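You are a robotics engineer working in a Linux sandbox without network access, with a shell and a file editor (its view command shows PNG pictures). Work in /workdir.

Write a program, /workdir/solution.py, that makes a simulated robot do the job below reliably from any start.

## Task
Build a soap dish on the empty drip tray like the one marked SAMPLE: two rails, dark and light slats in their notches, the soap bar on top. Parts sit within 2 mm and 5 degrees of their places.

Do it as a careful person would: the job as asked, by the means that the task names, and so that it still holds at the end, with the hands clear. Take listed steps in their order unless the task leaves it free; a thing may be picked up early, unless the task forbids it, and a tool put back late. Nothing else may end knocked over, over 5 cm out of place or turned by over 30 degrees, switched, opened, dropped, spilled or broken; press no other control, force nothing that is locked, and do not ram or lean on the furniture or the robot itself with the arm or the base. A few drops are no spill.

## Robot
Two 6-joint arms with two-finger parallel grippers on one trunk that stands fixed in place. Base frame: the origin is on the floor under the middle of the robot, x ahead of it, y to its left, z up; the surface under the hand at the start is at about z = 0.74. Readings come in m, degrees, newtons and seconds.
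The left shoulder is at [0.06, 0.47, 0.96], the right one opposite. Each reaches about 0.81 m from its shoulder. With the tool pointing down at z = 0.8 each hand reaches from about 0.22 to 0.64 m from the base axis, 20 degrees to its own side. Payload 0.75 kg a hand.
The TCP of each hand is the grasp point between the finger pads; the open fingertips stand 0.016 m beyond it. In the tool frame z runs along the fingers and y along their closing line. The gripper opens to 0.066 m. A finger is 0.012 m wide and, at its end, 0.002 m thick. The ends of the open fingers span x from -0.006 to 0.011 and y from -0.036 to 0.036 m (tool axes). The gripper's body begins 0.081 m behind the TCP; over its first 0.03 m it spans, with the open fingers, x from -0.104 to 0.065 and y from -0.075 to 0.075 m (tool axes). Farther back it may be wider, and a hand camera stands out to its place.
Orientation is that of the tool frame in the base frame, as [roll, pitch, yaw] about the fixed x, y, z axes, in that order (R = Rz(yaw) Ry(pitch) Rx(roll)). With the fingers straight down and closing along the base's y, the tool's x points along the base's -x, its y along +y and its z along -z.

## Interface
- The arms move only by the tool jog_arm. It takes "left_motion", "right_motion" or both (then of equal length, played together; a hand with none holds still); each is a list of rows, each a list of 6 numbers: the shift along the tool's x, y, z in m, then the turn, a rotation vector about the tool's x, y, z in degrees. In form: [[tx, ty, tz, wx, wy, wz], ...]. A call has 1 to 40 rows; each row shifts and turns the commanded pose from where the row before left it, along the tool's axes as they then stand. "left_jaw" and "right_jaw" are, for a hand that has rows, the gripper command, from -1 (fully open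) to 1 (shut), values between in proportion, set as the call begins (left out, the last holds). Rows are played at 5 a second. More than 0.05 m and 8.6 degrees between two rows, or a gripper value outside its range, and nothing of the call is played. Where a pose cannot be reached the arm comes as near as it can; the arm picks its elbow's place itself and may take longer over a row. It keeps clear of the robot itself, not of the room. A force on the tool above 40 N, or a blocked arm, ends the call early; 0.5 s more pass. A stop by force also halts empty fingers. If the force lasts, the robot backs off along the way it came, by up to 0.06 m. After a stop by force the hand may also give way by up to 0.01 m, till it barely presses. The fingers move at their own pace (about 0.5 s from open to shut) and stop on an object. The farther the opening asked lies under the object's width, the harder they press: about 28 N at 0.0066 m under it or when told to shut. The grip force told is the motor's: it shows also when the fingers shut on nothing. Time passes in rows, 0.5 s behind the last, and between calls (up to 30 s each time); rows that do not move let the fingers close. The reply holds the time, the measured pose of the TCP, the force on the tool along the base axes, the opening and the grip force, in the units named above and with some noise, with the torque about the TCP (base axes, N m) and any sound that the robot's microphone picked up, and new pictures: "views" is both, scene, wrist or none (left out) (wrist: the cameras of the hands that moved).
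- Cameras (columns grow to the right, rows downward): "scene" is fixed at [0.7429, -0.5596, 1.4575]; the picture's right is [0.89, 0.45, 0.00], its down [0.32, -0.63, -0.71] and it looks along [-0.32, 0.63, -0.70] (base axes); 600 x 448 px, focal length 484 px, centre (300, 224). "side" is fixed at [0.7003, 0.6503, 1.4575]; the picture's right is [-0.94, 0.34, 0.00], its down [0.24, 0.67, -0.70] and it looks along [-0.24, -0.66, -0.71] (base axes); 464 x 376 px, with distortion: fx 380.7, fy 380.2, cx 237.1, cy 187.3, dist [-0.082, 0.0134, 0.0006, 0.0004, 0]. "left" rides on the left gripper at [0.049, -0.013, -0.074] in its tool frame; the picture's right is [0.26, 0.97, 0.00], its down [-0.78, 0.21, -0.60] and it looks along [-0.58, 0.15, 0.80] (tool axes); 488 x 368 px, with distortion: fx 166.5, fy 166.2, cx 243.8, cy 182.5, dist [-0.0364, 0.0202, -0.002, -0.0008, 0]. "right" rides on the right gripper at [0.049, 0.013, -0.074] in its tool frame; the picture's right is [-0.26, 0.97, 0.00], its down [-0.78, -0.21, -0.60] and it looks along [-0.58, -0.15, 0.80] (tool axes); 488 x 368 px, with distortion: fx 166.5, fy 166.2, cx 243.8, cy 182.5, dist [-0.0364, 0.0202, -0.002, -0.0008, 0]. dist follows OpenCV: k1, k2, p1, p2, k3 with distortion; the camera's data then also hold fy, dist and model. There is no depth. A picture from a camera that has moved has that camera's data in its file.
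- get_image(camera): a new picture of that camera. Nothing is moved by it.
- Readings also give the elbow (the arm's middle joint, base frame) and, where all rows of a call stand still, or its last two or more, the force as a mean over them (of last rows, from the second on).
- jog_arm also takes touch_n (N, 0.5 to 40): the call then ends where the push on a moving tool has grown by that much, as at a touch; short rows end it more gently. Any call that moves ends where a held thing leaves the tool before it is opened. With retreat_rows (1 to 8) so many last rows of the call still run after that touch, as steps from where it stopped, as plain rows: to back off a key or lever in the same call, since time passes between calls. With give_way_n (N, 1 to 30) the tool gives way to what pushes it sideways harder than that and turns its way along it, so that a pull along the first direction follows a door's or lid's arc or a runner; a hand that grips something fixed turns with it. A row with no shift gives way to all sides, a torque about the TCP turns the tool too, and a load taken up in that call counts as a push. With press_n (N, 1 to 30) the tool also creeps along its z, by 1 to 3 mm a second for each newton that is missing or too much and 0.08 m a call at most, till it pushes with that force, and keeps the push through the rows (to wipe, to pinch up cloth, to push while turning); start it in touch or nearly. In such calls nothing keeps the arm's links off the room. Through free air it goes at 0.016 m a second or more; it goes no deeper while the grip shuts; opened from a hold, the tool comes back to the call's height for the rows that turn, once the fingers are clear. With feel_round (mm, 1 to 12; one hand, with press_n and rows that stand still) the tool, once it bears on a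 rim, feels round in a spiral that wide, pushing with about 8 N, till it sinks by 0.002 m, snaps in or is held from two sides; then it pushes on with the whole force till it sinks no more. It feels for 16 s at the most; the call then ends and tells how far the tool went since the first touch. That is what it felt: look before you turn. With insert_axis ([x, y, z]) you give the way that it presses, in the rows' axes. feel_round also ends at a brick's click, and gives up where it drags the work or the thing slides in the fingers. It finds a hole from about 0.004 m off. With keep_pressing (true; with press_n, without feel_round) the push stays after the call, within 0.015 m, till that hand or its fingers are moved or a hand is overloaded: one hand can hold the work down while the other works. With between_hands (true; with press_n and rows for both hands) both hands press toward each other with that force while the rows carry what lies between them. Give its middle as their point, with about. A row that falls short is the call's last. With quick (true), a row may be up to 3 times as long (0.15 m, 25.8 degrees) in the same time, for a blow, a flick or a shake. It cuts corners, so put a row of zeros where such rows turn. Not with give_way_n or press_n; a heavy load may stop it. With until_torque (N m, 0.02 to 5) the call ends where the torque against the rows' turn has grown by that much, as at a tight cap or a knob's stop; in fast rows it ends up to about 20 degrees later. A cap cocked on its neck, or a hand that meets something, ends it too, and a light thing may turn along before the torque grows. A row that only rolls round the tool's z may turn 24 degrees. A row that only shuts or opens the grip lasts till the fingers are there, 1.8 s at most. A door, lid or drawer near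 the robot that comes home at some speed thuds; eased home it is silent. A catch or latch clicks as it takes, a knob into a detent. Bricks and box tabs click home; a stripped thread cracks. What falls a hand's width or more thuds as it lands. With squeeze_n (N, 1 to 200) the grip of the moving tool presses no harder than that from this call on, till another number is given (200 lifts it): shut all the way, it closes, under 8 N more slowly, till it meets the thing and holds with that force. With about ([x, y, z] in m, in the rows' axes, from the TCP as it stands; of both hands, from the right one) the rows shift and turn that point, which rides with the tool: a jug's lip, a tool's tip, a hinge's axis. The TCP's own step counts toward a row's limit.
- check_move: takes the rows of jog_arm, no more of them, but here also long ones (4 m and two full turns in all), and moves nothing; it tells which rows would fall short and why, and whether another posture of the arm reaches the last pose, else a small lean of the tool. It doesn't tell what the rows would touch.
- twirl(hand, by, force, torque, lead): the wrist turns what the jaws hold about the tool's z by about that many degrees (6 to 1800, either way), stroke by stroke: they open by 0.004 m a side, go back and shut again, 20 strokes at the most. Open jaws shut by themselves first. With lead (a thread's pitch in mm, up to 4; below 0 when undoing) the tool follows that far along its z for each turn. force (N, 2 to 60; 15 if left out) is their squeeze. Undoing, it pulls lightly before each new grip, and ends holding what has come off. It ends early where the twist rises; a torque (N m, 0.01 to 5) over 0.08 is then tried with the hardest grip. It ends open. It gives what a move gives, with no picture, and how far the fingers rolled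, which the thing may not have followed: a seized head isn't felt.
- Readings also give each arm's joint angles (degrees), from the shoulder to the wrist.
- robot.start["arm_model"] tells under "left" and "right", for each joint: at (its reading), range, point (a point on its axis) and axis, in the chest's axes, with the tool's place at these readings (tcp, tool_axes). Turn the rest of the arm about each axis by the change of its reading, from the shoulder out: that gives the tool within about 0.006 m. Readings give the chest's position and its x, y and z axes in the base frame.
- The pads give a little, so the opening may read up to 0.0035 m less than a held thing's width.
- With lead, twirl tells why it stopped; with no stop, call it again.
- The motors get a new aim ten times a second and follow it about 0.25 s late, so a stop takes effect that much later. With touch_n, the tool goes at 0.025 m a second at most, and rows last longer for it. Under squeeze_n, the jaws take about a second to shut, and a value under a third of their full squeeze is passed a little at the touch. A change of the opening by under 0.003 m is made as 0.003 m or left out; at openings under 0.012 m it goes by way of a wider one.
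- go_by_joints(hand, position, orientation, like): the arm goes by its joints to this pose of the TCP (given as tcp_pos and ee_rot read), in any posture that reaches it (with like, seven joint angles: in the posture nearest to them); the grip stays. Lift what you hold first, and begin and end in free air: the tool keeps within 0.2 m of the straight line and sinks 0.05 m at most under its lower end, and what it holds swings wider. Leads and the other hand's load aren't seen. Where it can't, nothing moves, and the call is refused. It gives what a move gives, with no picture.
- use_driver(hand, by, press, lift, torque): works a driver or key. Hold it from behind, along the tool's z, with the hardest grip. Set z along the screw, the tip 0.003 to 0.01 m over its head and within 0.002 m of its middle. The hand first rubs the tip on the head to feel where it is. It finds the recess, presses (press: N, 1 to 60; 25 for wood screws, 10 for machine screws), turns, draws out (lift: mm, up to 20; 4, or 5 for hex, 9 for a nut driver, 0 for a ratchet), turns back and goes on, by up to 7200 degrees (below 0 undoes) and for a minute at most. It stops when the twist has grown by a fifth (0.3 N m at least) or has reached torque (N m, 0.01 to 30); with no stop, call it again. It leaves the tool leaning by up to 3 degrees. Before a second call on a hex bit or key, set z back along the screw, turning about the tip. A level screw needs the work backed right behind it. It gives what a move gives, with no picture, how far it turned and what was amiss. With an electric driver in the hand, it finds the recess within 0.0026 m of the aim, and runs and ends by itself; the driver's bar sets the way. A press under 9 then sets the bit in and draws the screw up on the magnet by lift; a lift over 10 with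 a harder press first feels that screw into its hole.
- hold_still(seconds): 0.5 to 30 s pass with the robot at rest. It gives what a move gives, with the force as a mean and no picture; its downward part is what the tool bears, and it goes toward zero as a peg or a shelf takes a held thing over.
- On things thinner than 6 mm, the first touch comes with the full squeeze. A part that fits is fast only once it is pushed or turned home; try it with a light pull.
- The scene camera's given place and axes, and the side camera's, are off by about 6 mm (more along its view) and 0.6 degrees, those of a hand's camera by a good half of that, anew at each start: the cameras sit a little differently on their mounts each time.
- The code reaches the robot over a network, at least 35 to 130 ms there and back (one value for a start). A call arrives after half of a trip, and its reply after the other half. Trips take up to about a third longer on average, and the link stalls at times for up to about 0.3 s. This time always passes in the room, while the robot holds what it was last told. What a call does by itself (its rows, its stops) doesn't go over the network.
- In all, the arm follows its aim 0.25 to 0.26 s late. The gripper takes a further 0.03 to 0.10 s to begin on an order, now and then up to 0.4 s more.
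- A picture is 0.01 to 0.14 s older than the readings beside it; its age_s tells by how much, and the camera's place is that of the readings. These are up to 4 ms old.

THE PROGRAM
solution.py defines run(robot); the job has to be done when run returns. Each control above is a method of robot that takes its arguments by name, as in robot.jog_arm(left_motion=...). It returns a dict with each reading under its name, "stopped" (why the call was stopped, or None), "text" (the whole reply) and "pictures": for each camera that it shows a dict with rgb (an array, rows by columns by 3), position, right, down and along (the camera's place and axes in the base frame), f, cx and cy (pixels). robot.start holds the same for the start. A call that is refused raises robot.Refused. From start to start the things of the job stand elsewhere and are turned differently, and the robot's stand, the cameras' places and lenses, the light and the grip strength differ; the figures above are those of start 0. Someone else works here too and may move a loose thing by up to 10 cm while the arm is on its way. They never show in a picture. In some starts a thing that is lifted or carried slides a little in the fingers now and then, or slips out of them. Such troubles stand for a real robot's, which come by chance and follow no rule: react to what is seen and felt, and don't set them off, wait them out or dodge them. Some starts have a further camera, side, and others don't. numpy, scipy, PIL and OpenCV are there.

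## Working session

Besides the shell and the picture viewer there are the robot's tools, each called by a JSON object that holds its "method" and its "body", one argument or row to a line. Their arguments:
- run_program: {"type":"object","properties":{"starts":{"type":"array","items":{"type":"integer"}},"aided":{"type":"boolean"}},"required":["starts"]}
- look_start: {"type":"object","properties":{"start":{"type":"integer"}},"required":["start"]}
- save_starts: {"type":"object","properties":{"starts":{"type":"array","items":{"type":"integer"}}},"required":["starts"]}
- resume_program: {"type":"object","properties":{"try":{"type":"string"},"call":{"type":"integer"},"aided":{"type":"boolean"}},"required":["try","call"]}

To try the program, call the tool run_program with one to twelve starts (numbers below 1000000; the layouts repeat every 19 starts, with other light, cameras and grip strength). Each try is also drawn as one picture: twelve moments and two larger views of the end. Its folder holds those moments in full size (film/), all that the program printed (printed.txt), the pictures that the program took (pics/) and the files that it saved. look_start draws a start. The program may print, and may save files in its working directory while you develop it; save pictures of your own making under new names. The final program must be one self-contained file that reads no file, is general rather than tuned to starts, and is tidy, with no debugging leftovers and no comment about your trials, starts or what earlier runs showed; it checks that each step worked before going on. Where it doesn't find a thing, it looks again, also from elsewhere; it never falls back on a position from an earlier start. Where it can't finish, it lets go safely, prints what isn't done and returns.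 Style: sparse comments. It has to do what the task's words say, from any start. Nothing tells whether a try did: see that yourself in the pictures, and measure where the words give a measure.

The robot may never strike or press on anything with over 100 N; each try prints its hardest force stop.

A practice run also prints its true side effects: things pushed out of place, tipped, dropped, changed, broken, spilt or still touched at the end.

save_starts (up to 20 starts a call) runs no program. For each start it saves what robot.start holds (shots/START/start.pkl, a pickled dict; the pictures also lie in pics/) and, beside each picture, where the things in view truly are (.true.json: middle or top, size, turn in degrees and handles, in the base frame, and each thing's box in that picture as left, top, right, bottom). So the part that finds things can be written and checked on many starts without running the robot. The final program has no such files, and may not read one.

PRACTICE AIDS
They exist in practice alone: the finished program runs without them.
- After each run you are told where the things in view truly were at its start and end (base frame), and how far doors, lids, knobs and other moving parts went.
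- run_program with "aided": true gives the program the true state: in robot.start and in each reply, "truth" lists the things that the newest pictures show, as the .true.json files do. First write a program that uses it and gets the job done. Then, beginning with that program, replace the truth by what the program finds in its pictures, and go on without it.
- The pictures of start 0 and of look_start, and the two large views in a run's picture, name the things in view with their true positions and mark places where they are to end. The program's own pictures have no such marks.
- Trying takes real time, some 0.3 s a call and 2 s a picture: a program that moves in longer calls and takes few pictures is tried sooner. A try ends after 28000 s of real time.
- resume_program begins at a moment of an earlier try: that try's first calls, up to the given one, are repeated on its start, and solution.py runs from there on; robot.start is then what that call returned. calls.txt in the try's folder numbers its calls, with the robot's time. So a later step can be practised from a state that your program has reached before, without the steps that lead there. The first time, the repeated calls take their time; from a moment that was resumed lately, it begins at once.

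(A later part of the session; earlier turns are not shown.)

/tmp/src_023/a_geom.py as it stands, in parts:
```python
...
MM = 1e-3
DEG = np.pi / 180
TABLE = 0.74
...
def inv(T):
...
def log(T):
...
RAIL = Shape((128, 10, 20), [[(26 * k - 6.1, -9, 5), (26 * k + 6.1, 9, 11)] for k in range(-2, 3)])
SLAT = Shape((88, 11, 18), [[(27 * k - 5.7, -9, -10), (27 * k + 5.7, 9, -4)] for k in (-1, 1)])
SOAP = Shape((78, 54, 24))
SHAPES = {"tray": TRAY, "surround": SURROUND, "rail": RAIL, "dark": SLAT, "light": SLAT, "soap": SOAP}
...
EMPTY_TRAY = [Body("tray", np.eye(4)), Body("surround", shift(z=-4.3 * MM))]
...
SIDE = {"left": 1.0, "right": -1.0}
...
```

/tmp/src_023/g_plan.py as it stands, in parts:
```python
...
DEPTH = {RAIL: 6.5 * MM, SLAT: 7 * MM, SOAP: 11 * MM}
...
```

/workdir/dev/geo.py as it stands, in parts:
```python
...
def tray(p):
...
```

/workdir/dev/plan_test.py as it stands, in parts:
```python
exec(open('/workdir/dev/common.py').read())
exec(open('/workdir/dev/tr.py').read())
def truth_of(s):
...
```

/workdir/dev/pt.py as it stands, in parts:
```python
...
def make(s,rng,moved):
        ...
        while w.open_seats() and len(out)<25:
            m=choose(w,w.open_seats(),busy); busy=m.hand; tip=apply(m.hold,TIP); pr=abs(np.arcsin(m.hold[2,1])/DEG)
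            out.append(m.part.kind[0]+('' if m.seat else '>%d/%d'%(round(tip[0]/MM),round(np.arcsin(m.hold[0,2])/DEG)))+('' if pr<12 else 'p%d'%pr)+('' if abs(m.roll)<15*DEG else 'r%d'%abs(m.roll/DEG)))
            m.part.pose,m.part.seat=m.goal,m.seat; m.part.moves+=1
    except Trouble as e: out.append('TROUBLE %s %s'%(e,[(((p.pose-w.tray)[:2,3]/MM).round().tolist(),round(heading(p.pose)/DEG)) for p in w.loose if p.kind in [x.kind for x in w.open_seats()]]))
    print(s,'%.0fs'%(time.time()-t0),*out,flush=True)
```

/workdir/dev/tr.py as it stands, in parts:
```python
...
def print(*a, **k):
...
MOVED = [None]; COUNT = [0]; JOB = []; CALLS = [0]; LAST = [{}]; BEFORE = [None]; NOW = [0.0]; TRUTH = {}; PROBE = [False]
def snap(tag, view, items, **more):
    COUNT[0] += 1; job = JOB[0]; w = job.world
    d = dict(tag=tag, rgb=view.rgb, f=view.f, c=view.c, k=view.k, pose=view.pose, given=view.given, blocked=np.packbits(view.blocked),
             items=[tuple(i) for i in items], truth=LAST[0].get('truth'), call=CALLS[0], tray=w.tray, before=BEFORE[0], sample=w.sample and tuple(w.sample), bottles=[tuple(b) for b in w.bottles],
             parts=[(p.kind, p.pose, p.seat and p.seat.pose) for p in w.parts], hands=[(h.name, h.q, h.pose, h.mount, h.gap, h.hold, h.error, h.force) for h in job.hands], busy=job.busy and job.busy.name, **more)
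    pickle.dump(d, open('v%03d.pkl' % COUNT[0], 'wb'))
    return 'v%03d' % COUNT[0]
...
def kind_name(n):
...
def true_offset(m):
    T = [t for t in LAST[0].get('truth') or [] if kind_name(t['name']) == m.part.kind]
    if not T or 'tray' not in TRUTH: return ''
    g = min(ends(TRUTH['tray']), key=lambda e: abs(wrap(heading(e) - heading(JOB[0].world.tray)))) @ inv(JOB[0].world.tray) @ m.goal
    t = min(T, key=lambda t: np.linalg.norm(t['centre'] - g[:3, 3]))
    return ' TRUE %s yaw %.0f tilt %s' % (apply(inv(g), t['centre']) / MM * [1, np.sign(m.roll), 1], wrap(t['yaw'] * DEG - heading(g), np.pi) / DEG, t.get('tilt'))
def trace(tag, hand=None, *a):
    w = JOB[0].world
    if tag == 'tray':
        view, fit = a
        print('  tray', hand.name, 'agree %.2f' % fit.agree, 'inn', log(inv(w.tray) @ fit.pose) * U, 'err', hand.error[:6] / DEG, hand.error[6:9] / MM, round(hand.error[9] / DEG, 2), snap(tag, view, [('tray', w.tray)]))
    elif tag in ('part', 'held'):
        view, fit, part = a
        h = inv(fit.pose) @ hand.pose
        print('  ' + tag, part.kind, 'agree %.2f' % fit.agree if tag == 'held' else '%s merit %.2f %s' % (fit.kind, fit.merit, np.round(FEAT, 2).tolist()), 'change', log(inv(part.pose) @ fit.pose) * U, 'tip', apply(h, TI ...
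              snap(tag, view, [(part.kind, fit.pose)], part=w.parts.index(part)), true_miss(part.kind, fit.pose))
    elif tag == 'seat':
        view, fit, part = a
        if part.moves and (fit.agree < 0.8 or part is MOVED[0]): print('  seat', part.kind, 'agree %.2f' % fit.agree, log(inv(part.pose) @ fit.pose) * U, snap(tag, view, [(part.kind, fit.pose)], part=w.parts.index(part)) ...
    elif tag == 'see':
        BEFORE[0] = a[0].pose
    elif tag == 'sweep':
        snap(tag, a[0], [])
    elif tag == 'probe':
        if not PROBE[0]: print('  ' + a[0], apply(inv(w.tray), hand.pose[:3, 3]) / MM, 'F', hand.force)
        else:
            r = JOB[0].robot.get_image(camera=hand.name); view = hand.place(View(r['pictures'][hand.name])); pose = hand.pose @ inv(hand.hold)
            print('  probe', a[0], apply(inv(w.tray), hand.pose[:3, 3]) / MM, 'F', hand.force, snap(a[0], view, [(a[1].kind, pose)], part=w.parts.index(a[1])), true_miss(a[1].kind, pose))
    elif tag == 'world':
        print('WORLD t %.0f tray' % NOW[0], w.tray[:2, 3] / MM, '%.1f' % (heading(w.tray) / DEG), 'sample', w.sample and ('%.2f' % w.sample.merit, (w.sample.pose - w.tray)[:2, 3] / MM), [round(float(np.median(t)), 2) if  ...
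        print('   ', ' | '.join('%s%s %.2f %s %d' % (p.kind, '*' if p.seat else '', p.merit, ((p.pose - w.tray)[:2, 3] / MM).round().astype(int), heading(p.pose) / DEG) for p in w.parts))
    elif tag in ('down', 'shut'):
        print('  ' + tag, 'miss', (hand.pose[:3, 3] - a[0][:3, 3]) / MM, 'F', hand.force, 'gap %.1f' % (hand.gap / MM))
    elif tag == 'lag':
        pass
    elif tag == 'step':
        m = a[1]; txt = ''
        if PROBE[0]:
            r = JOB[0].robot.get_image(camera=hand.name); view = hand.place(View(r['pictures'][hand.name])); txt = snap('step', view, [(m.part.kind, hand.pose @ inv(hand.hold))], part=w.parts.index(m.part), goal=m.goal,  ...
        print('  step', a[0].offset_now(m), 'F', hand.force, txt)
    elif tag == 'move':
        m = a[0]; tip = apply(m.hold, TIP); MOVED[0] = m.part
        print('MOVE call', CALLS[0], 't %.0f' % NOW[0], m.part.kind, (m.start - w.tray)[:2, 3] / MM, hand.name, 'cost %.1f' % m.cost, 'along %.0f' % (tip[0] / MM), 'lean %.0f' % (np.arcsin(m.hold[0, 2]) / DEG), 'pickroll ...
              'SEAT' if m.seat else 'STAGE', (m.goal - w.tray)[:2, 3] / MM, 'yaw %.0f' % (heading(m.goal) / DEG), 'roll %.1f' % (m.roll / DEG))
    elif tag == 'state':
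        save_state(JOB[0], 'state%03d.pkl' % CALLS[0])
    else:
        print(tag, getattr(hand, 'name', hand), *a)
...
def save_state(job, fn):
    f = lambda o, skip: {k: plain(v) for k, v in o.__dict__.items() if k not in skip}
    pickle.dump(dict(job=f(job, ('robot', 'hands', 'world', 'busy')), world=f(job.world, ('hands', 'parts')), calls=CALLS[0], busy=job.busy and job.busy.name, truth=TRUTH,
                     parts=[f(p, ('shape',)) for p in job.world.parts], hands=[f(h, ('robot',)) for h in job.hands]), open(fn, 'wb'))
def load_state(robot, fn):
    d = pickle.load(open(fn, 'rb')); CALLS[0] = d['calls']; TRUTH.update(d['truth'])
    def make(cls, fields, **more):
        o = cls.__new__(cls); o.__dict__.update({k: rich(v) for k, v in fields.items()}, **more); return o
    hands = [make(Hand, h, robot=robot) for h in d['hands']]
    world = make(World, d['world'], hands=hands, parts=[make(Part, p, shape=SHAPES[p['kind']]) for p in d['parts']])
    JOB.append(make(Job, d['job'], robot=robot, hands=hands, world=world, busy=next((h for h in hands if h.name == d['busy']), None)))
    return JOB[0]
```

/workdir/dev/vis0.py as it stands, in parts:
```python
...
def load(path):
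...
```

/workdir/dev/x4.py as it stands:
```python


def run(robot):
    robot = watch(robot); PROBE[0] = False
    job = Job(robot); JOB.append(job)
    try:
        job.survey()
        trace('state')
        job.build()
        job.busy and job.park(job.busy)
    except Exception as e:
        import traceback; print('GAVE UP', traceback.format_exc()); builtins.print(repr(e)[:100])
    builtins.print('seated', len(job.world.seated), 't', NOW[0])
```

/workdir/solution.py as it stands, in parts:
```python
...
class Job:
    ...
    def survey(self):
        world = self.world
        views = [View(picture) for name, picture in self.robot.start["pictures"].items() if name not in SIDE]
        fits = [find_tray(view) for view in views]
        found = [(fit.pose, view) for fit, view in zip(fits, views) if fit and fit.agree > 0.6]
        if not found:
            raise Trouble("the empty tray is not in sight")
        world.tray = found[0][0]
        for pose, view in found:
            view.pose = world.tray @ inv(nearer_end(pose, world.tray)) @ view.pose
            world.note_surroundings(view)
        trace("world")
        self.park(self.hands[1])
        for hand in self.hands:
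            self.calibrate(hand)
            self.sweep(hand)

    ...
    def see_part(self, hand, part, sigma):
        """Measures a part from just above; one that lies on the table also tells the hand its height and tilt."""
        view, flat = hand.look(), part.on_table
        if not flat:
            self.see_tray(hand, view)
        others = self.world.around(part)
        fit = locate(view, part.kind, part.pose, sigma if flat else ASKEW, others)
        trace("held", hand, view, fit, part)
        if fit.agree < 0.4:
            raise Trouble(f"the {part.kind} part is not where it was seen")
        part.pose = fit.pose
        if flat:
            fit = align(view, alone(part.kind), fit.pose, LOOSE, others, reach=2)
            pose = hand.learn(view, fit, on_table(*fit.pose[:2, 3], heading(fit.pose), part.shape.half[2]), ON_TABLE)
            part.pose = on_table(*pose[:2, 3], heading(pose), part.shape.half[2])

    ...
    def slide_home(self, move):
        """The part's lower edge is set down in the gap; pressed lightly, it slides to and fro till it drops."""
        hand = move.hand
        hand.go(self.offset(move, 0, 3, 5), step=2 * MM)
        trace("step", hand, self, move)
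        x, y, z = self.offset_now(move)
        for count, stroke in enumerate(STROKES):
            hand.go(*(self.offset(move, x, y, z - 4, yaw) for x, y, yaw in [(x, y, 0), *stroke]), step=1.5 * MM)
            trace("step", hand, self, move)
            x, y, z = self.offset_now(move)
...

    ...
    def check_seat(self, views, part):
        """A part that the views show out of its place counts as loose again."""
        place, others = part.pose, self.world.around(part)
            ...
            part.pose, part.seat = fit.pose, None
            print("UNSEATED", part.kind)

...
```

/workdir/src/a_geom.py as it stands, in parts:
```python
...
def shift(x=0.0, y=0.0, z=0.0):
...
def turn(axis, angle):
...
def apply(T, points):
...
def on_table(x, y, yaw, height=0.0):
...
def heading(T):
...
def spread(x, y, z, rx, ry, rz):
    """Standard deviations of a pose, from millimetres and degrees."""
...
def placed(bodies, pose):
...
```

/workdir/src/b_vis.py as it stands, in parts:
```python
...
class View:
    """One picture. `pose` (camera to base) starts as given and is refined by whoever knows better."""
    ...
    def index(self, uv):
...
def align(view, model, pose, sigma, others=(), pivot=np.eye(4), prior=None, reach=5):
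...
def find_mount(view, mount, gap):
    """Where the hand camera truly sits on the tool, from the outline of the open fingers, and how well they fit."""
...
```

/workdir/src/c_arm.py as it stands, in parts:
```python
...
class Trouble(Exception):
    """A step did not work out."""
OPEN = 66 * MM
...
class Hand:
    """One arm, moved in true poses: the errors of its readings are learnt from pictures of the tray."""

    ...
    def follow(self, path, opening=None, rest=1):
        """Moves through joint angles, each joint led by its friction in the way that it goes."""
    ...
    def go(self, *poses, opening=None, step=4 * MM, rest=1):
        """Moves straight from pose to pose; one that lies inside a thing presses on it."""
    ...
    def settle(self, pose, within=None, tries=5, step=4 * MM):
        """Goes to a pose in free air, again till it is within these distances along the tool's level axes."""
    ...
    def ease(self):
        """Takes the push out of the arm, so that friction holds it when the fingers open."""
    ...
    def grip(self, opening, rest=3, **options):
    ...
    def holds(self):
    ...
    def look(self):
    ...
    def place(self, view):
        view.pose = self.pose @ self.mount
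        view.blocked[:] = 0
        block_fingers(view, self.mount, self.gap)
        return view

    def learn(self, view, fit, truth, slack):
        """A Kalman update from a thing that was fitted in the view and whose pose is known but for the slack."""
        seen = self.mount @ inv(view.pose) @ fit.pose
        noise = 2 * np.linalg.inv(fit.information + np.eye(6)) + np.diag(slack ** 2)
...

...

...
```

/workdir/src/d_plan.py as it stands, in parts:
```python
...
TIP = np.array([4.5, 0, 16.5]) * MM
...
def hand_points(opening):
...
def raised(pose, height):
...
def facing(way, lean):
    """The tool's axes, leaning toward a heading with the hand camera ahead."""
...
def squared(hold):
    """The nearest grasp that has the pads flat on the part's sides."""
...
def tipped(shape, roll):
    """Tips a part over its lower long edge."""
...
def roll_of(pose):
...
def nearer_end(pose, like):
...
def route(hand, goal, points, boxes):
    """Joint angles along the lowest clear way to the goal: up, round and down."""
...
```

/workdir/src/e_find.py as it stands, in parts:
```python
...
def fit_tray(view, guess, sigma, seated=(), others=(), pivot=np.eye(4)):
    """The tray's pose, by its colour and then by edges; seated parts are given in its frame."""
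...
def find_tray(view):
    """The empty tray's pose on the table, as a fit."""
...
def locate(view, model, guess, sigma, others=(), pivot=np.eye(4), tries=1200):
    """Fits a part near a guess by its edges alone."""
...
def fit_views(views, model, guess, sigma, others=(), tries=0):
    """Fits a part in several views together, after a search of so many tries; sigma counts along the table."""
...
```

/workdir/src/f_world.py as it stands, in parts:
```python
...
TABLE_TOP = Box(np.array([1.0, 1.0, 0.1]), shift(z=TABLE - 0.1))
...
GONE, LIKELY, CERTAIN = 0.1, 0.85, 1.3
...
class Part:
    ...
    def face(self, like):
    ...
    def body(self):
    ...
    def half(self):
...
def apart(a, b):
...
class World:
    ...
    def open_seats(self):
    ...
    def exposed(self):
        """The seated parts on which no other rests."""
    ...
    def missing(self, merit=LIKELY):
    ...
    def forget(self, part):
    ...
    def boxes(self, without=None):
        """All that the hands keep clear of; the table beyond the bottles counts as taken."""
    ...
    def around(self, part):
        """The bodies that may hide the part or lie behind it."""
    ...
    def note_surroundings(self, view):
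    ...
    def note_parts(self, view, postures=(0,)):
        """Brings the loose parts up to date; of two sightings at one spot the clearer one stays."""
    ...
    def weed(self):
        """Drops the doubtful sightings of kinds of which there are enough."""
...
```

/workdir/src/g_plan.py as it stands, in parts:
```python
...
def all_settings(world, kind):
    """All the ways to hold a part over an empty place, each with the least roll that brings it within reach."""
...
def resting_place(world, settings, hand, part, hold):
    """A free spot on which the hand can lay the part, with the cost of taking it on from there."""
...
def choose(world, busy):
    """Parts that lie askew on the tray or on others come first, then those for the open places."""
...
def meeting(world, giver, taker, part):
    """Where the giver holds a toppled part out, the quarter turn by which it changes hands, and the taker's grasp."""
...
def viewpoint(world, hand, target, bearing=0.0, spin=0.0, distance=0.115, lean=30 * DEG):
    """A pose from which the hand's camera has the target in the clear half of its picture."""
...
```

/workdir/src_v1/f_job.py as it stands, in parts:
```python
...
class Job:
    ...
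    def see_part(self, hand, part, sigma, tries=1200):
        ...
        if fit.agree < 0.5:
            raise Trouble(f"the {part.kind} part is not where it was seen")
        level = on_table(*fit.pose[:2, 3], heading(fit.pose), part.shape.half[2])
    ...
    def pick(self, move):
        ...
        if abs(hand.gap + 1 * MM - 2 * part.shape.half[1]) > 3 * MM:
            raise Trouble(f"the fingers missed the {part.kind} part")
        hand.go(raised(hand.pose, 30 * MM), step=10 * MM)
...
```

```bash
cd /workdir && cat > src/h_job.py <<'E'


# ---------------------------------------------------------------- the job

LOOSE = spread(5, 5, 5, 4, 4, 4)
ON_TABLE = spread(1e3, 1e3, 0.5, 0.5, 0.3, 1e3)
IN_FINGERS = spread(2.5, 0.5, 2, 0.7, 4, 0.7)
SLID = spread(10, 0.5, 4, 0.7, 15, 0.7)
RESTING = spread(4, 4, 0.3, 0.3, 0.3, 2)
SNUG = spread(1, 1, 1.5, 1.5, 1.5, 0.7)
ASKEW = spread(2, 2, 2.5, 10, 3, 1.5)
# How far (mm) the lower edge of a tipped part stands off its place when the part is midway in the gap.
MIDWAY = {RAIL: 0.5, SLAT: 1.2}
# How far (mm) a part that has dropped into its gap still stands above its place: at once, and after many strokes.
HOME = {RAIL: (2.3, 5.5), SLAT: (1.7, 2.6)}
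# Ways to slide a part over its place: mm along it, mm across it, degrees round it.
STROKES = [[(0, -4, 0), (0, -1, 0)], [(3, -1, 0)], [(-3, -1, 0)], [(0, 3, 0), (0, -4, 0), (0, -1, 0)], [(4.5, -1, 0)], [(-4.5, -1, 0)],
           [(0, 0, 2), (0, 0, -2), (0, 0, 0)]]
# Spots to look at, from the tray: ahead, toward the hand's side, and the bearing to look from.
SWEEP = [(0.09, 0.16, 15), (-0.02, 0.16, 20), (-0.13, 0.16, 20), (-0.24, 0.14, 25)]
WIDER = [(-0.3, 0.02, 0), (-0.15, 0.0, -20), (-0.3, 0.27, 0), (-0.12, 0.29, -15), (0.07, 0.28, -10), (0.1, 0.05, -10)]


def in_place(part, off):
    if part.shape is SOAP:
        return np.hypot(*off[:2]) < (1.2 + 0.2 * part.misses) * MM and abs(off[2]) < 2 * MM and abs(off[3:]).max() < 3 * DEG
    return bool((abs(off) < spread(2.5, 2.5, 2.3, 9, 2.2, 3)).all())


class Job:
    def __init__(self, robot):
        self.robot = robot
        self.hands = [Hand(robot, name) for name in SIDE]
        self.world = World(self.hands)
        self.busy = self.lost = None
        self.upset = self.disturbed = False
        self.postures = (0,)

    # ------------------------------------------------------------ moving

    def travel(self, hand, goal, opening=None):
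        if self.busy not in (None, hand):
            self.park(self.busy)
        self.busy = hand
        points = hand_points(max(hand.gap, opening or 0))
        if hand.load:
            points = np.concatenate([points, apply(inv(hand.hold), hand.load.skeleton)])
        hand.follow(route(hand, goal, points, [TABLE_TOP, *self.world.boxes(hand.load)]), opening, rest=2)

    def park(self, hand):
        self.travel(hand, shift(0.29, 0.4 * hand.side, 0.98) @ facing(np.pi, 0))
        self.busy = None

    def looks(self, hand, shots):
        """Views of targets, each given as for `viewpoint`; those that the hand cannot get to are left out."""
        for shot in shots:
            pose = viewpoint(self.world, hand, *shot)
            if pose is not None:
                self.travel(hand, pose, OPEN)
                yield hand.look()

    # ------------------------------------------------------------ looking

    def survey(self):
        world = self.world
        views = [View(picture) for name, picture in self.robot.start["pictures"].items() if name not in SIDE]
        fits = [find_tray(view) for view in views]
        found = [(fit.pose, view) for fit, view in zip(fits, views) if fit and fit.agree > 0.6]
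        if not found:
            raise Trouble("the empty tray is not in sight")
        world.tray = found[0][0]
        for pose, view in found:
            view.pose = world.tray @ inv(nearer_end(pose, world.tray)) @ view.pose
            world.note_surroundings(view)
        trace("world")
        self.park(self.hands[1])
        for hand in self.hands:
            self.calibrate(hand)
            for view in self.sweep(hand, SWEEP):
                trace("sweep", hand, view)
                world.note_surroundings(view)
                world.note_parts(view)
        trace("world")

    def sweep(self, hand, spots):
        x, y = self.world.tray[:2, 3]
        return self.looks(hand, [(np.array([x + ahead, y + aside * hand.side, TABLE]), bearing * DEG, 0, 0.19, 44 * DEG)
                                 for ahead, aside, bearing in spots])

    def lookouts(self):
        """Views for finding a part again: where it was lost, then the whole table."""
        hands = sorted(self.hands, key=lambda hand: hand is not self.busy)
        if self.lost is not None:
            spot, self.lost = np.r_[self.lost[:2, 3], TABLE], None
            yield from self.looks(hands[0], [(spot, bearing * DEG, 0, 0.17, 40 * DEG) for bearing in (20, -35)])
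        for spots, hand in product((SWEEP, WIDER), hands):
            yield from self.sweep(hand, spots)

    def search(self):
        for view in self.lookouts():
            trace("sweep", None, view)
            self.world.note_parts(view, self.postures)
            if not self.world.missing(CERTAIN):
                break
        trace("world")
        if self.world.missing():
            self.postures = range(4)
            raise Trouble(f"a {' and a '.join(self.world.missing())} part cannot be found")

    def see_tray(self, hand, view, rough=None):
        """Corrects the arm's readings and the view's pose by the tray and what is fitted into it."""
        world = self.world
        fitted = [seat for seat in world.seated if seat.kind != "soap"]
        others = [part.body for part in world.parts if not part.seat or part.shape is SOAP]
        if rough is None:
            fit = align(view, EMPTY_TRAY + fitted, world.tray, spread(2, 2, 2, 0.7, 0.7, 0.7), others)
        else:
            fit = fit_tray(view, world.tray, rough, fitted, others, inv(world.tray) @ view.pose)
        trace("see", hand, view)
        if fit.agree > 0.65:
            hand.learn(view, fit, world.tray, spread(0.2, 0.2, 0.2, 0.12, 0.12, 0.12))
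            view.pose = world.tray @ inv(fit.pose) @ view.pose
        trace("tray", hand, view, fit)
        return fit.agree > 0.65

    def calibrate(self, hand):
        good, middle = 0, self.world.tray[:3, 3]
        for view in self.looks(hand, [(middle, bearing * DEG, spin * DEG, 0.13)
                                      for bearing, spin in ((-15, 0), (-45, 35), (40, -15), (-25, 30), (20, 20), (0, -20))]):
            if not good:
                view.blocked[:] = 0
                hand.mount, agree = find_mount(view, hand.mount, hand.gap)
                trace("mount", hand, agree, hand.gap, hand.mount[:3, 3] / MM)
                hand.place(view)
            good += self.see_tray(hand, view, spread(6, 6, 4, 2, 2, 2) if good else spread(12, 12, 6, 3.5, 3.5, 3.5))
            if good == 3:
                break

    def see_part(self, hand, part, sigma):
        """Measures a part from just above; one that lies on the table also tells the hand its height and tilt."""
        view, flat, others = hand.look(), part.on_table, self.world.around(part)
        if not flat and apart(part.pose, self.world.tray) < 0.08:
            self.see_tray(hand, view)
            hand.place(view)
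        fit = locate(view, part.model, part.pose, sigma if flat else np.maximum(sigma, ASKEW), others)
        trace("held", hand, view, fit, part)
        if fit.agree < 0.4:
            if not any(other.load for other in self.hands):
                self.lose(part, part.pose)
            raise Trouble(f"the {part.kind} part is not where it was seen")
        part.pose, part.merit = fit.pose, max(part.merit, CERTAIN)
        if flat:
            fit = align(view, part.model, fit.pose, LOOSE, others, reach=2)
            pose = hand.learn(view, fit, on_table(*fit.pose[:2, 3], heading(fit.pose), part.half[2]), ON_TABLE) @ fit.pose
            part.pose = on_table(*pose[:2, 3], heading(pose), part.half[2])

    def see_held(self, hand, tray=False):
        """Measures how the load sits in the fingers; they fix all but its slide and its pitch."""
        view, part = hand.look(), hand.load
        part.pose = hand.pose @ inv(hand.hold)
        if tray:
            self.see_tray(hand, view)
        tool, pivot, others = view.pose @ inv(hand.mount), shift(*apply(hand.hold, TIP)), self.world.around(part)
        guess = tool @ inv(squared(hand.hold))
        fit = align(view, part.model, guess, IN_FINGERS, others, pivot, reach=8)
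        if fit.agree < 0.65:
            if not hand.holds():
                raise Trouble(f"the {part.kind} part has left the fingers")
            slid = locate(view, part.model, guess, SLID, others, pivot, 2500)
            fit = slid if slid.agree > fit.agree + 0.1 else fit
        trace("held", hand, view, fit, part)
        hand.hold = inv(fit.pose if fit.agree > 0.35 else guess) @ tool
        part.pose = hand.pose @ inv(hand.hold)

    def check_seat(self, views, part, fresh):
        """A part that the views show out of its place counts as loose again."""
        place, others = part.pose, self.world.around(part)
        fit = fit_views(views, part.model, place, RESTING if part.shape is SOAP else SNUG, others)
        trace("seat", self.busy, views[-1], fit, part)
        if fit.agree < (0.8 if fresh and part.shape is not SOAP else 0.55):
            rivals = [fit_views(views, part.model, raised(place, 2 * MM) @ turn("x", roll * DEG), ASKEW, others, 900) for roll in (-22, 0, 22)]
            fit = max([fit._replace(agree=fit.agree + (0.12 if fresh else 0.2)), *rivals], key=lambda fit: fit.agree)
            trace("seat", self.busy, views[-1], fit, part)
        if fit.agree < 0.4 or not in_place(part, log(inv(place) @ fit.pose)):
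            part.pose, part.seat, part.misses = fit.pose, None, part.misses + 1
            print("UNSEATED", part.kind)

    def inspect(self, hand, fresh=None):
        views, middle = [], raised(self.world.tray, 10 * MM)[:3, 3]
        for view in self.looks(hand, [(middle, bearing * DEG, 0, 0.085) for bearing in (-40, 35)]):
            self.see_tray(hand, view)
            views.append(view)
        for part in self.world.exposed():
            self.check_seat(views, part, part is fresh)
        self.disturbed = False

    # ------------------------------------------------------------ handling

    def close_on(self, hand, part, hold, stance):
        """Steers the fingers round a part by their camera and shuts them; `stance` gives the pose to go by."""
        self.travel(hand, stance(part.pose) @ shift(z=40 * MM) @ hold, part.opening)
        self.see_part(hand, part, spread(7, 4, 2, 0.7, 0.7, 3) if part.on_table else LOOSE)
        hand.settle(stance(part.pose) @ shift(z=15 * MM) @ hold, (3, 2, 3), step=8 * MM)
        self.see_part(hand, part, spread(2, 2, 1.5, 0.5, 0.5, 1))
        hand.settle(stance(part.pose) @ hold, (1.8, 1.8, 1.2))
        trace("down", hand, part.pose @ hold)
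        hand.grip(0)
        trace("shut", hand, part.pose @ hold)
        if abs(hand.gap + 1 * MM - 2 * part.half[1]) > 3 * MM:
            hand.grip(max(part.opening, min(hand.gap + 8 * MM, OPEN)))
            if not any(other.load for other in self.hands):
                self.lose(part, part.pose, fallen=True)
            raise Trouble(f"the fingers missed the {part.kind} part")
        hand.load, hand.hold = part, inv(stance(part.pose)) @ hand.pose

    def pick(self, move):
        hand, part = move.hand, move.part
        part.face(move.start)
        part.moves += 1
        self.disturbed |= not part.on_table
        self.close_on(hand, part, move.hold, levelled)
        hand.go(raised(hand.pose, 30 * MM), step=10 * MM)
        self.see_held(hand)

    def release(self, hand):
        hand.grip(min(hand.gap + 13 * MM, OPEN))
        hand.load = hand.hold = None
        hand.go(raised(hand.pose, 12 * MM), raised(hand.pose, 35 * MM), step=8 * MM)

    def put_down(self, hand):
        part = hand.load
        _, goal = resting_place(self.world, all_settings(self.world, part.kind), hand, part, hand.hold)
        if goal is None:
            raise Trouble(f"there is no room for the {part.kind} part")
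        trace("stage", hand, goal)
        self.travel(hand, raised(goal, 25 * MM) @ hand.hold)
        self.see_held(hand)
        hand.settle(raised(goal, 6 * MM) @ hand.hold, (4, 4, 2), step=8 * MM)
        hand.go(raised(goal, -2.5 * MM) @ hand.hold)
        part.pose = on_table(*(hand.pose @ inv(hand.hold))[:2, 3], heading(goal), part.half[2])
        hand.ease()
        self.release(hand)

    def hand_over(self, giver):
        """The other hand takes a toppled part from the side, which turns it by a quarter."""
        part, taker = giver.load, next(hand for hand in self.hands if hand is not giver)
        place, quarter, hold = meeting(self.world, giver, taker, part)
        trace("meeting", giver, place[:3, 3] / MM, heading(place) / DEG, roll_of(place) / DEG)
        self.travel(giver, place @ giver.hold)
        self.see_held(giver)
        giver.ease()
        self.busy, quarters = taker, part.quarters
        part.pose = part.pose @ turn("x", quarter * np.pi / 2) @ turn("z", np.pi)
        part.quarters = (quarter - quarters) % 4
        try:
            self.close_on(taker, part, hold, lambda pose: pose)
        except Trouble:
            part.quarters = quarters
            raise
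        giver.grip(min(giver.gap + 20 * MM, OPEN))
        giver.load, self.busy = None, giver
        giver.go(giver.pose @ shift(z=-50 * MM), step=10 * MM)
        self.park(giver)
        self.see_held(taker)
        return taker

    def offset(self, setting, x, y, z, yaw=0.0):
        """The tool's pose with its load that far (mm, degrees) from the place; y leads away from the lower edge."""
        shape, sign = SHAPES[setting.seat.kind], np.sign(setting.roll)
        lead = SOAP.half[2] * np.sin(abs(setting.roll)) * 1.1 if shape is SOAP else MIDWAY[shape] * MM
        return (setting.goal @ shift(x * MM, (y * MM + lead) * sign, z * MM) @ turn("z", yaw * DEG * sign)
                @ tipped(shape, setting.roll) @ setting.hand.hold)

    def offset_now(self, setting):
        tip = [apply(inv(setting.goal) @ tool, TIP) for tool in (setting.hand.pose, self.offset(setting, 0, 0, 0))]
        return (tip[0] - tip[1]) / MM * [1, np.sign(setting.roll), 1]

    def check_hold(self, setting):
        hand, shape = setting.hand, setting.hand.load.shape
        along, _, height = apply(hand.hold, TIP) - [setting.along, 0, shape.half[2] - DEPTH[shape]]
        pitch = np.arctan2(hand.hold[0, 2], -hand.hold[2, 2]) - setting.lean
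        if abs(along) > 5.5 * MM or not -4 * MM < height < 5 * MM or abs(pitch) > 9 * DEG:
            raise Trouble(f"the {hand.load.kind} part has slid in the fingers")

    def hover(self, setting, x, y, z):
        hand = setting.hand
        self.check_hold(setting)
        self.travel(hand, self.offset(setting, x, y, z + 18))
        self.see_held(hand, tray=True)
        self.check_hold(setting)
        self.disturbed = True
        hand.settle(self.offset(setting, x, y, z + 3), (2.5, 2.5, 2.5), step=6 * MM)
        self.see_held(hand, tray=True)
        hand.settle(self.offset(setting, x, y, z), (2, 1.5, 2))

    def slide_home(self, setting):
        """The part's lower edge is set down in the gap; pressed lightly, it slides to and fro till it drops."""
        hand = setting.hand
        hand.go(self.offset(setting, 0, 3, 5), step=2 * MM)
        trace("step", hand, self, setting)
        x, y, z = self.offset_now(setting)
        for count, stroke in enumerate(STROKES):
            hand.go(*(self.offset(setting, x, y, z - 4, yaw) for x, y, yaw in [(x, y, 0), *stroke]), step=1.5 * MM)
            trace("step", hand, self, setting)
            x, y, z = self.offset_now(setting)
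            if z < HOME[hand.load.shape][count >= 3] and abs(y) < 5:
                hand.go(self.offset(setting, x, y - 0.5, z - 3))
                trace("step", hand, self, setting)
                return True
        return False

    def work_in(self, setting):
        hand = setting.hand
        for _ in range(3):
            self.hover(setting, 0, 3, 13)
            if self.slide_home(setting):
                hand.ease()
                return self.release(hand)
            hand.go(raised(hand.pose, 20 * MM))
        raise Trouble(f"the {hand.load.kind} part does not go into its place")

    def set_soap(self, setting):
        """The fingers first open just so far that the bar settles flat and midway between them."""
        hand = setting.hand
        self.hover(setting, 0, 0, 4)
        for allowed in np.arange(0.5, 1.3, 0.1):
            hand.settle(self.offset(setting, 0, 0, 1.5), (allowed - 0.1, allowed - 0.1, 1.2), tries=6)
            self.see_held(hand, tray=True)
            trace("step", hand, self, setting)
            x, y, z = self.offset_now(setting)
            if np.hypot(x, y) < allowed and z < 3:
                break
        hand.grip(hand.gap + 3.2 * MM)
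        trace("probe", hand, "loosened %.1f" % (hand.gap / MM), hand.load)
        self.release(hand)

    def carry_out(self, move):
        hand, part, setting = move.hand, move.part, move.setting
        trace("move", hand, move)
        turn_over = part.quarters and part.on_table
        self.pick(move)
        if not setting:
            return self.put_down(self.hand_over(hand) if turn_over else hand)
        (self.set_soap if part.shape is SOAP else self.work_in)(setting)
        part.pose, part.seat = setting.goal, setting.seat
        self.inspect(hand, part)
        if part.seat:
            self.world.setbacks = 0

    # ------------------------------------------------------------ the whole

    def lose(self, part, where, fallen=False):
        self.world.forget(part)
        self.lost = where
        if fallen:
            self.postures = range(4)

    def back_off(self):
        """After a trouble: finds out whether the load is still held, and gets clear."""
        for hand in self.hands:
            if hand.load and not hand.holds():
                self.lose(hand.load, hand.pose, fallen=True)
                hand.load = None
        hand = self.busy
        if hand and any(other.load and other is not hand for other in self.hands):
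            hand.go(hand.pose @ shift(z=-40 * MM), opening=hand.gap + 5 * MM, step=10 * MM)
        elif hand and hand.pose[2, 3] < TABLE + 0.06:
            hand.go(raised(hand.pose, 25 * MM), step=8 * MM)
        self.upset = False

    def step(self):
        """Does what comes next; true once the dish is complete."""
        world = self.world
        world.weed()
        holder = next((hand for hand in self.hands if hand.load), None)
        if self.upset:
            self.back_off()
        elif holder:
            self.put_down(holder)
        elif world.missing():
            self.search()
        elif self.disturbed:
            self.inspect(self.busy or self.hands[0])
        elif world.open_seats():
            self.carry_out(choose(world, self.busy))
        else:
            return True
        return False

    def build(self):
        for _ in range(90):
            try:
                if self.step():
                    return
            except Trouble as trouble:
                print("TROUBLE", trouble)
                self.upset = True
                self.world.setbacks += 1
                if self.world.setbacks > 8:
                    raise
            trace("state")
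        raise Trouble("the parts do not stay in their places")
E
python - <<'E'
import sys; sys.path.insert(0,'/tmp'); from ed import *
sub('c_arm.py','''        """A Kalman update from a thing that was fitted in the view and whose pose is known but for the slack."""
''','''        """A Kalman update from a fitted thing whose pose is known but for the slack; returns how it shifts the view."""
''')
sub('c_arm.py','''        view.pose = self.pose @ self.mount
        return self.pose @ seen
''','''        return self.pose @ self.mount @ inv(view.pose)
''')
s=open('/workdir/dev/tr.py').read()
a=s.index("    elif tag == 'step':"); b=s.index("    elif tag == 'state':")
s=s[:a]+'''    elif tag == 'step':
        m = a[1]; txt = ''
        if PROBE[0]:
            r = JOB[0].robot.get_image(camera=hand.name); view = hand.place(View(r['pictures'][hand.name])); txt = snap('step', view, [(m.seat.kind, hand.pose @ inv(hand.hold))], goal=m.goal, roll=m.roll) + true_offset(m)
        print('  step', a[0].offset_now(m), 'F', hand.force, txt)
    elif tag == 'move':
        m = a[0]; tip = apply(m.hold, TIP); MOVED[0] = m.part; s = m.setting
        print('MOVE', CALLS[0], 't%.0f' % NOW[0], m.part.kind + '/%d' % m.part.quarters * bool(m.part.quarters), ((m.start - w.tray)[:2, 3] / MM).round().astype(int), hand.name[0], 'c%.1f' % m.cost, 'a%.0f' % (tip[0] / MM), 'l%.0f' % (np.arcsin(m.hold[0, 2]) / DEG), 'p%.0f' % (np.arcsin(m.hold[2, 1]) / DEG),
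              'SEAT %s r%.1f' % (((s.goal - w.tray)[:2, 3] / MM).round().astype(int), s.roll / DEG) if s else 'STAGE')
    elif tag == 'stage':
        print('  stage', ((a[0] - w.tray)[:2, 3] / MM).round(), round(heading(a[0]) / DEG))
'''+s[b:]
s=s.replace("kind_name(t['name']) == m.part.kind","kind_name(t['name']) == m.seat.kind")
s=s.replace("snap(tag, view, [(part.kind, fit.pose)], part=w.parts.index(part)), true_miss","snap(tag, view, placed(part.model, fit.pose), part=w.parts.index(part)), true_miss")
s=s.replace("parts=[(p.kind, p.pose, p.seat","parts=[(p.kind, p.body.pose, p.seat")
s=s.replace("'*' if p.seat else ''","'*' if p.seat else '/%d' % p.quarters * bool(p.quarters)")
s=s.replace("hands=[f(h, ('robot',)) for h in job.hands])","hands=[f(h, ('robot', 'load')) for h in job.hands], loads=[h.load and job.world.parts.index(h.load) for h in job.hands])")
s=s.replace("    JOB.append(make(Job,","    for h, k in zip(hands, d['loads']): h.load = None if k is None else world.parts[k]\n    JOB.append(make(Job,")
s=s.replace("if part.moves and (fit.agree < 0.8 or part is MOVED[0])","if part.moves and (fit.agree < 0.7 or part is MOVED[0])")
open('/workdir/dev/tr.py','w').write(s)
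s=open('/workdir/dev/pt.py').read()
a=s.index("            m=choose"); b=s.index("    except Trouble")
s=s[:a]+'''            m=choose(w,busy); busy=m.hand; tip=apply(m.hold,TIP); pr=abs(np.arcsin(m.hold[2,1])/DEG); st=m.setting
            out.append(m.part.kind[0]+('' if st else '>%d/%d'%(round(tip[0]/MM),round(np.arcsin(m.hold[0,2])/DEG)))+('' if pr<12 else 'p%d'%pr)+('' if not st or abs(st.roll)<15*DEG else 'r%d'%abs(st.roll/DEG)))
            m.part.face(m.start); m.part.moves+=1
            if st: m.part.pose,m.part.seat=st.goal,st.seat
            else: m.part.pose=resting_place(w,all_settings(w,m.part.kind),m.hand,m.part,squared(m.hold))[1]
'''+s[b:]
open('/workdir/dev/pt.py','w').write(s)
E
(OMP_NUM_THREADS=1 python dev/pt.py 0 0 0 1 2 3 4 5 6 7 8 9 > /tmp/a.txt &  OMP_NUM_THREADS=1 python dev/pt.py 0 0 10 11 12 13 14 15 16 17 18 > /tmp/b.txt; wait); cat /tmp/a.txt /tmp/b.txt; dev/build.sh dev/tr.py dev/x4.py
```

```text
0 3s r r>0/24 r d d d l l>0/12p23 l s
1 4s r r d l d l d>0/33 d s
2 6s r rr19 d d d>0/33 d l>-32/42 l l>0/0p19 l s
3 3s r r d d d l lp28 s
4 9s r rr19 d l d d>0/24 d l>16/33 l s>0/33 s
5 6s r r>0/0 rr19 l l d d d s
6 2s r r d l d l d s
7 3s r rr19 l d d l d s
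8 5s r rr19 d d l d l>0/33 l s>0/33 s
9 5s r r>0/33 rr26 d l d l d>16/24 dr16 s>0/12p14 s
10 4s r>-26/33 r r>0/33 r d l d l d s
11 4s r>0/33 r r>-26/33 r d l d l d s>-27/33 s
12 10s r r>-52/33 r d l d d>0/33 d l>0/33 l s
13 7s r rr19 l d l d d>16/33 d s>0/33 s
14 4s r r>26/24 rr19 l d d d l s
15 6s r r d l d l d>0/33 d s>0/33 s
16 5s r r d l d l>0/33 l d>0/33 d s
17 5s r r>0/12 rr19 l d d l d>0/33 d s
18 4s r r>0/33 r d d l d l s
```

{"method": "run_program", "body": {
  "starts": [0,9,5,8,11,12],
  "aided": true
}}

```text
start 0: the program ran to its end; ended at 818 s after 359 calls; force stops 0; side effects: none; picture: runs/024_start0/film.png
truly, at the start (base frame, m): notched rail middle [0.331, 0.098, 0.75], turned -72.0 degrees; notched rail middle [0.608, -0.191, 0.75], turned -53.0 degrees; dark slat middle [0.439, -0.175, 0.749], turned -52.0 degrees; light slat middle [0.7, 0.274, 0.749], turned -101.0 degrees; dark slat middle [0.425, 0.038, 0.749], turned -49.0 degrees; light slat middle [0.687, 0.174, 0.749], turned 15.0 degrees; dark slat middle [0.526, 0.232, 0.749], turned -30.0 degrees; spearmint soap bar middle [0.388, 0.244, 0.752], turned 6.0 degrees; rosemary scent bottle middle [0.448, -0.305, 0.788], turned -87.0 degrees; spearmint scent bottle middle [0.538, -0.285, 0.788], turned -86.0 degrees; drip tray middle [0.588, 0.03, 0.748], turned -90.0 degrees; eucalyptus scent bottle middle [0.633, -0.315, 0.788], turned -96.0 degrees
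truly, at the end (base frame, m): notched rail middle [0.56, 0.032, 0.758], turned -90.0 degrees; notched rail middle [0.614, 0.032, 0.758], turned 90.0 degrees; dark slat middle [0.586, -0.02, 0.767], turned 0.0 degrees; light slat middle [0.586, 0.005, 0.767], turned 0.0 degrees; dark slat middle [0.586, 0.032, 0.767], turned 0.0 degrees; light slat middle [0.586, 0.058, 0.767], turned 0.0 degrees; dark slat middle [0.586, 0.084, 0.767], turned 0.0 degrees; spearmint soap bar middle [0.587, 0.032, 0.788], turned -90.0 degrees; rosemary scent bottle middle [0.448, -0.305, 0.788], turned -87.0 degrees; spearmint scent bottle middle [0.538, -0.285, 0.788], turned -86.0 degrees; eucalyptus scent bottle middle [0.633, -0.315, 0.788], turned -96.0 degrees
seated 8 t 818.3

start 9: the program ran to its end; ended at 625 s after 174 calls; force stops 0; side effects: none; picture: runs/024_start9/film.png
truly, at the start (base frame, m): notched rail middle [0.383, -0.133, 0.75], turned 18.0 degrees; notched rail middle [0.514, 0.003, 0.75], turned 93.0 degrees; dark slat middle [0.376, 0.3, 0.749], turned 141.0 degrees; light slat middle [0.512, 0.156, 0.749], turned -122.0 degrees; dark slat middle [0.377, 0.203, 0.749], turned -93.0 degrees; light slat middle [0.497, 0.264, 0.749], turned 37.0 degrees; dark slat middle [0.347, -0.006, 0.749], turned -2.0 degrees; spearmint soap bar middle [0.684, 0.32, 0.752], turned -104.0 degrees; rosemary scent bottle middle [0.498, -0.255, 0.788], turned -87.0 degrees; spearmint scent bottle middle [0.588, -0.235, 0.788], turned -86.0 degrees
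truly, at the end (base frame, m): notched rail middle [0.663, 0.079, 0.76], turned -90.0 degrees; notched rail middle [0.612, 0.079, 0.758], turned 90.0 degrees; dark slat middle [0.376, 0.3, 0.749], turned 141.0 degrees; light slat middle [0.512, 0.156, 0.749], turned -122.0 degrees; dark slat middle [0.377, 0.203, 0.749], turned -93.0 degrees; light slat middle [0.497, 0.264, 0.749], turned 37.0 degrees; dark slat middle [0.347, -0.006, 0.749], turned -2.0 degrees; spearmint soap bar middle [0.684, 0.32, 0.752], turned -104.0 degrees; drip tray middle [0.639, 0.079, 0.748], turned -90.0 degrees; spearmint scent bottle middle [0.588, -0.235, 0.788], turned -86.0 degrees; rosemary scent bottle middle [0.498, -0.255, 0.788], turned -87.0 degrees; sample soap dish middle [0.835, 0.158, 0.786], turned -107.0 degrees; eucalyptus scent bottle middle [0.683, -0.265, 0.788], turned -96.0 degrees
Trouble('no rail part can be reached')
seated 1 t 625.4

start 5: the program ran to its end; ended at 766 s after 315 calls; force stops 0; side effects: none; picture: runs/024_start5/film.png
truly, at the start (base frame, m): notched rail middle [0.324, -0.174, 0.75], turned -7.0 degrees; notched rail middle [0.587, -0.216, 0.75], turned 58.0 degrees; dark slat middle [0.456, -0.002, 0.749], turned -130.0 degrees; light slat middle [0.473, 0.144, 0.749], turned 28.0 degrees; dark slat middle [0.561, 0.225, 0.749], turned -29.0 degrees; light slat middle [0.46, -0.163, 0.749], turned 143.0 degrees; dark slat middle [0.318, -0.032, 0.749], turned 7.0 degrees; spearmint soap bar middle [0.674, 0.195, 0.752], turned -69.0 degrees; rosemary scent bottle middle [0.448, -0.355, 0.788], turned -87.0 degrees; spearmint scent bottle middle [0.538, -0.335, 0.788], turned -86.0 degrees; drip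 tray middle [0.588, -0.02, 0.748], turned -90.0 degrees; eucalyptus scent bottle middle [0.633, -0.365, 0.788], turned -96.0 degrees
truly, at the end (base frame, m): notched rail middle [0.561, -0.02, 0.758], turned -90.0 degrees; notched rail middle [0.615, -0.02, 0.758], turned 90.0 degrees; dark slat middle [0.588, -0.02, 0.767], turned 180.0 degrees; light slat middle [0.588, 0.006, 0.767], turned 0.0 degrees; dark slat middle [0.588, 0.032, 0.767], turned 0.0 degrees; light slat middle [0.588, -0.046, 0.767], turned 0.0 degrees; dark slat middle [0.588, -0.072, 0.767], turned 180.0 degrees; spearmint soap bar middle [0.589, -0.02, 0.788], turned -90.0 degrees; rosemary scent bottle middle [0.448, -0.355, 0.788], turned -87.0 degrees; spearmint scent bottle middle [0.538, -0.335, 0.788], turned -86.0 degrees; eucalyptus scent bottle middle [0.633, -0.365, 0.788], turned -96.0 degrees
seated 8 t 766.3

start 8: the program ran to its end; ended at 782 s after 336 calls; force stops 0; side effects: none; picture: runs/024_start8/film.png
truly, at the start (base frame, m): notched rail middle [0.368, -0.207, 0.75], turned -114.0 degrees; notched rail middle [0.497, -0.228, 0.75], turned 176.0 degrees; dark slat middle [0.388, -0.07, 0.749], turned -180.0 degrees; light slat middle [0.541, 0.248, 0.749], turned -135.0 degrees; dark slat middle [0.447, 0.004, 0.749], turned 127.0 degrees; light slat middle [0.334, 0.134, 0.749], turned -2.0 degrees; dark slat middle [0.466, 0.153, 0.749], turned 102.0 degrees; spearmint soap bar middle [0.576, 0.131, 0.752], turned -155.0 degrees; rosemary scent bottle middle [0.448, -0.355, 0.788], turned -87.0 degrees; spearmint scent bottle middle [0.538, -0.335, 0.788], turned -86.0 degrees; drip tray middle [0.588, -0.02, 0.748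], turned -90.0 degrees
truly, at the end (base frame, m): notched rail middle [0.614, -0.021, 0.758], turned 90.0 degrees; notched rail middle [0.56, -0.022, 0.758], turned -90.0 degrees; dark slat middle [0.587, -0.073, 0.767], turned -179.0 degrees; light slat middle [0.587, -0.047, 0.767], turned -179.0 degrees; dark slat middle [0.587, -0.021, 0.767], turned 1.0 degrees; light slat middle [0.586, 0.005, 0.767], turned -179.0 degrees; dark slat middle [0.586, 0.031, 0.767], turned -179.0 degrees; spearmint soap bar middle [0.587, -0.021, 0.788], turned 90.0 degrees; rosemary scent bottle middle [0.448, -0.355, 0.788], turned -87.0 degrees; spearmint scent bottle middle [0.538, -0.335, 0.788], turned -86.0 degrees; eucalyptus scent bottle middle [0.633, -0.365, 0.788], turned -96.0 degrees
seated 8 t 781.9

start 11: the program ran to its end; ended at 2535 s after 463 calls; force stops 0; side effects: none; picture: runs/024_start11/film.png
truly, at the start (base frame, m): notched rail middle [0.359, -0.132, 0.75], turned -3.0 degrees; notched rail middle [0.623, -0.094, 0.75], turned 162.0 degrees; dark slat middle [0.351, 0.242, 0.749], turned -163.0 degrees; light slat middle [0.615, 0.262, 0.749], turned -6.0 degrees; dark slat middle [0.342, 0.164, 0.749], turned 92.0 degrees; light slat middle [0.464, -0.003, 0.749], turned -90.0 degrees; dark slat middle [0.516, 0.203, 0.749], turned 18.0 degrees; spearmint soap bar middle [0.725, 0.224, 0.752], turned 0.0 degrees; rosemary scent bottle middle [0.448, -0.255, 0.788], turned -87.0 degrees; drip tray middle [0.588, 0.08, 0.748], turned -90.0 degrees; spearmint scent bottle middle [0.538, -0.235, 0.788], turned -86.0 degrees
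truly, at the end (base frame, m): notched rail middle [0.359, -0.132, 0.75], turned -3.0 degrees; notched rail middle [0.623, -0.094, 0.75], turned 162.0 degrees; dark slat middle [0.351, 0.242, 0.749], turned -163.0 degrees; light slat middle [0.615, 0.262, 0.749], turned -6.0 degrees; dark slat middle [0.342, 0.164, 0.749], turned 92.0 degrees; light slat middle [0.464, -0.003, 0.749], turned -90.0 degrees; dark slat middle [0.516, 0.203, 0.749], turned 18.0 degrees; spearmint soap bar middle [0.725, 0.224, 0.752], turned 0.0 degrees; drip tray middle [0.588, 0.08, 0.748], turned -90.0 degrees; sample soap dish middle [0.752, 0.09, 0.786], turned -94.0 degrees; rosemary scent bottle middle [0.448, -0.255, 0.788], turned -87.0 degrees; spearmint scent bottle middle [0.538, -0.235, 0.788], turned -86.0 degrees; eucalyptus scent bottle middle [0.633, -0.265, 0.788], turned -96.0 degrees
Trouble('a rail part cannot be found')
seated 0 t 2534.8

start 12: the program ran to its end; ended at 876 s after 361 calls; force stops 0; side effects: none; picture: runs/024_start12/film.png
truly, at the start (base frame, m): notched rail middle [0.482, -0.278, 0.75], turned -94.0 degrees; notched rail middle [0.624, 0.115, 0.75], turned -91.0 degrees; dark slat middle [0.39, -0.179, 0.749], turned -17.0 degrees; light slat middle [0.434, -0.077, 0.749], turned -116.0 degrees; dark slat middle [0.512, 0.18, 0.749], turned -99.0 degrees; light slat middle [0.573, 0.159, 0.749], turned -73.0 degrees; dark slat middle [0.35, 0.04, 0.749], turned 63.0 degrees; spearmint soap bar middle [0.476, 0.082, 0.752], turned 12.0 degrees; drip tray middle [0.588, -0.07, 0.748], turned -90.0 degrees; rosemary scent bottle middle [0.448, -0.405, 0.788], turned -87.0 degrees; spearmint scent bottle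 middle [0.538, -0.385, 0.788], turned -86.0 degrees
truly, at the end (base frame, m): notched rail middle [0.561, -0.071, 0.758], turned 90.0 degrees; notched rail middle [0.615, -0.07, 0.758], turned -90.0 degrees; dark slat middle [0.588, -0.122, 0.767], turned -180.0 degrees; light slat middle [0.588, -0.096, 0.767], turned -180.0 degrees; dark slat middle [0.587, -0.018, 0.767], turned 0.0 degrees; light slat middle [0.587, -0.045, 0.767], turned 0.0 degrees; dark slat middle [0.587, -0.07, 0.767], turned 1.0 degrees; spearmint soap bar middle [0.588, -0.07, 0.788], turned 90.0 degrees; rosemary scent bottle middle [0.448, -0.405, 0.788], turned -87.0 degrees; spearmint scent bottle middle [0.538, -0.385, 0.788], turned -86.0 degrees; eucalyptus scent bottle middle [0.633, -0.415, 0.788], turned -96.0 degrees
seated 8 t 876.2
```

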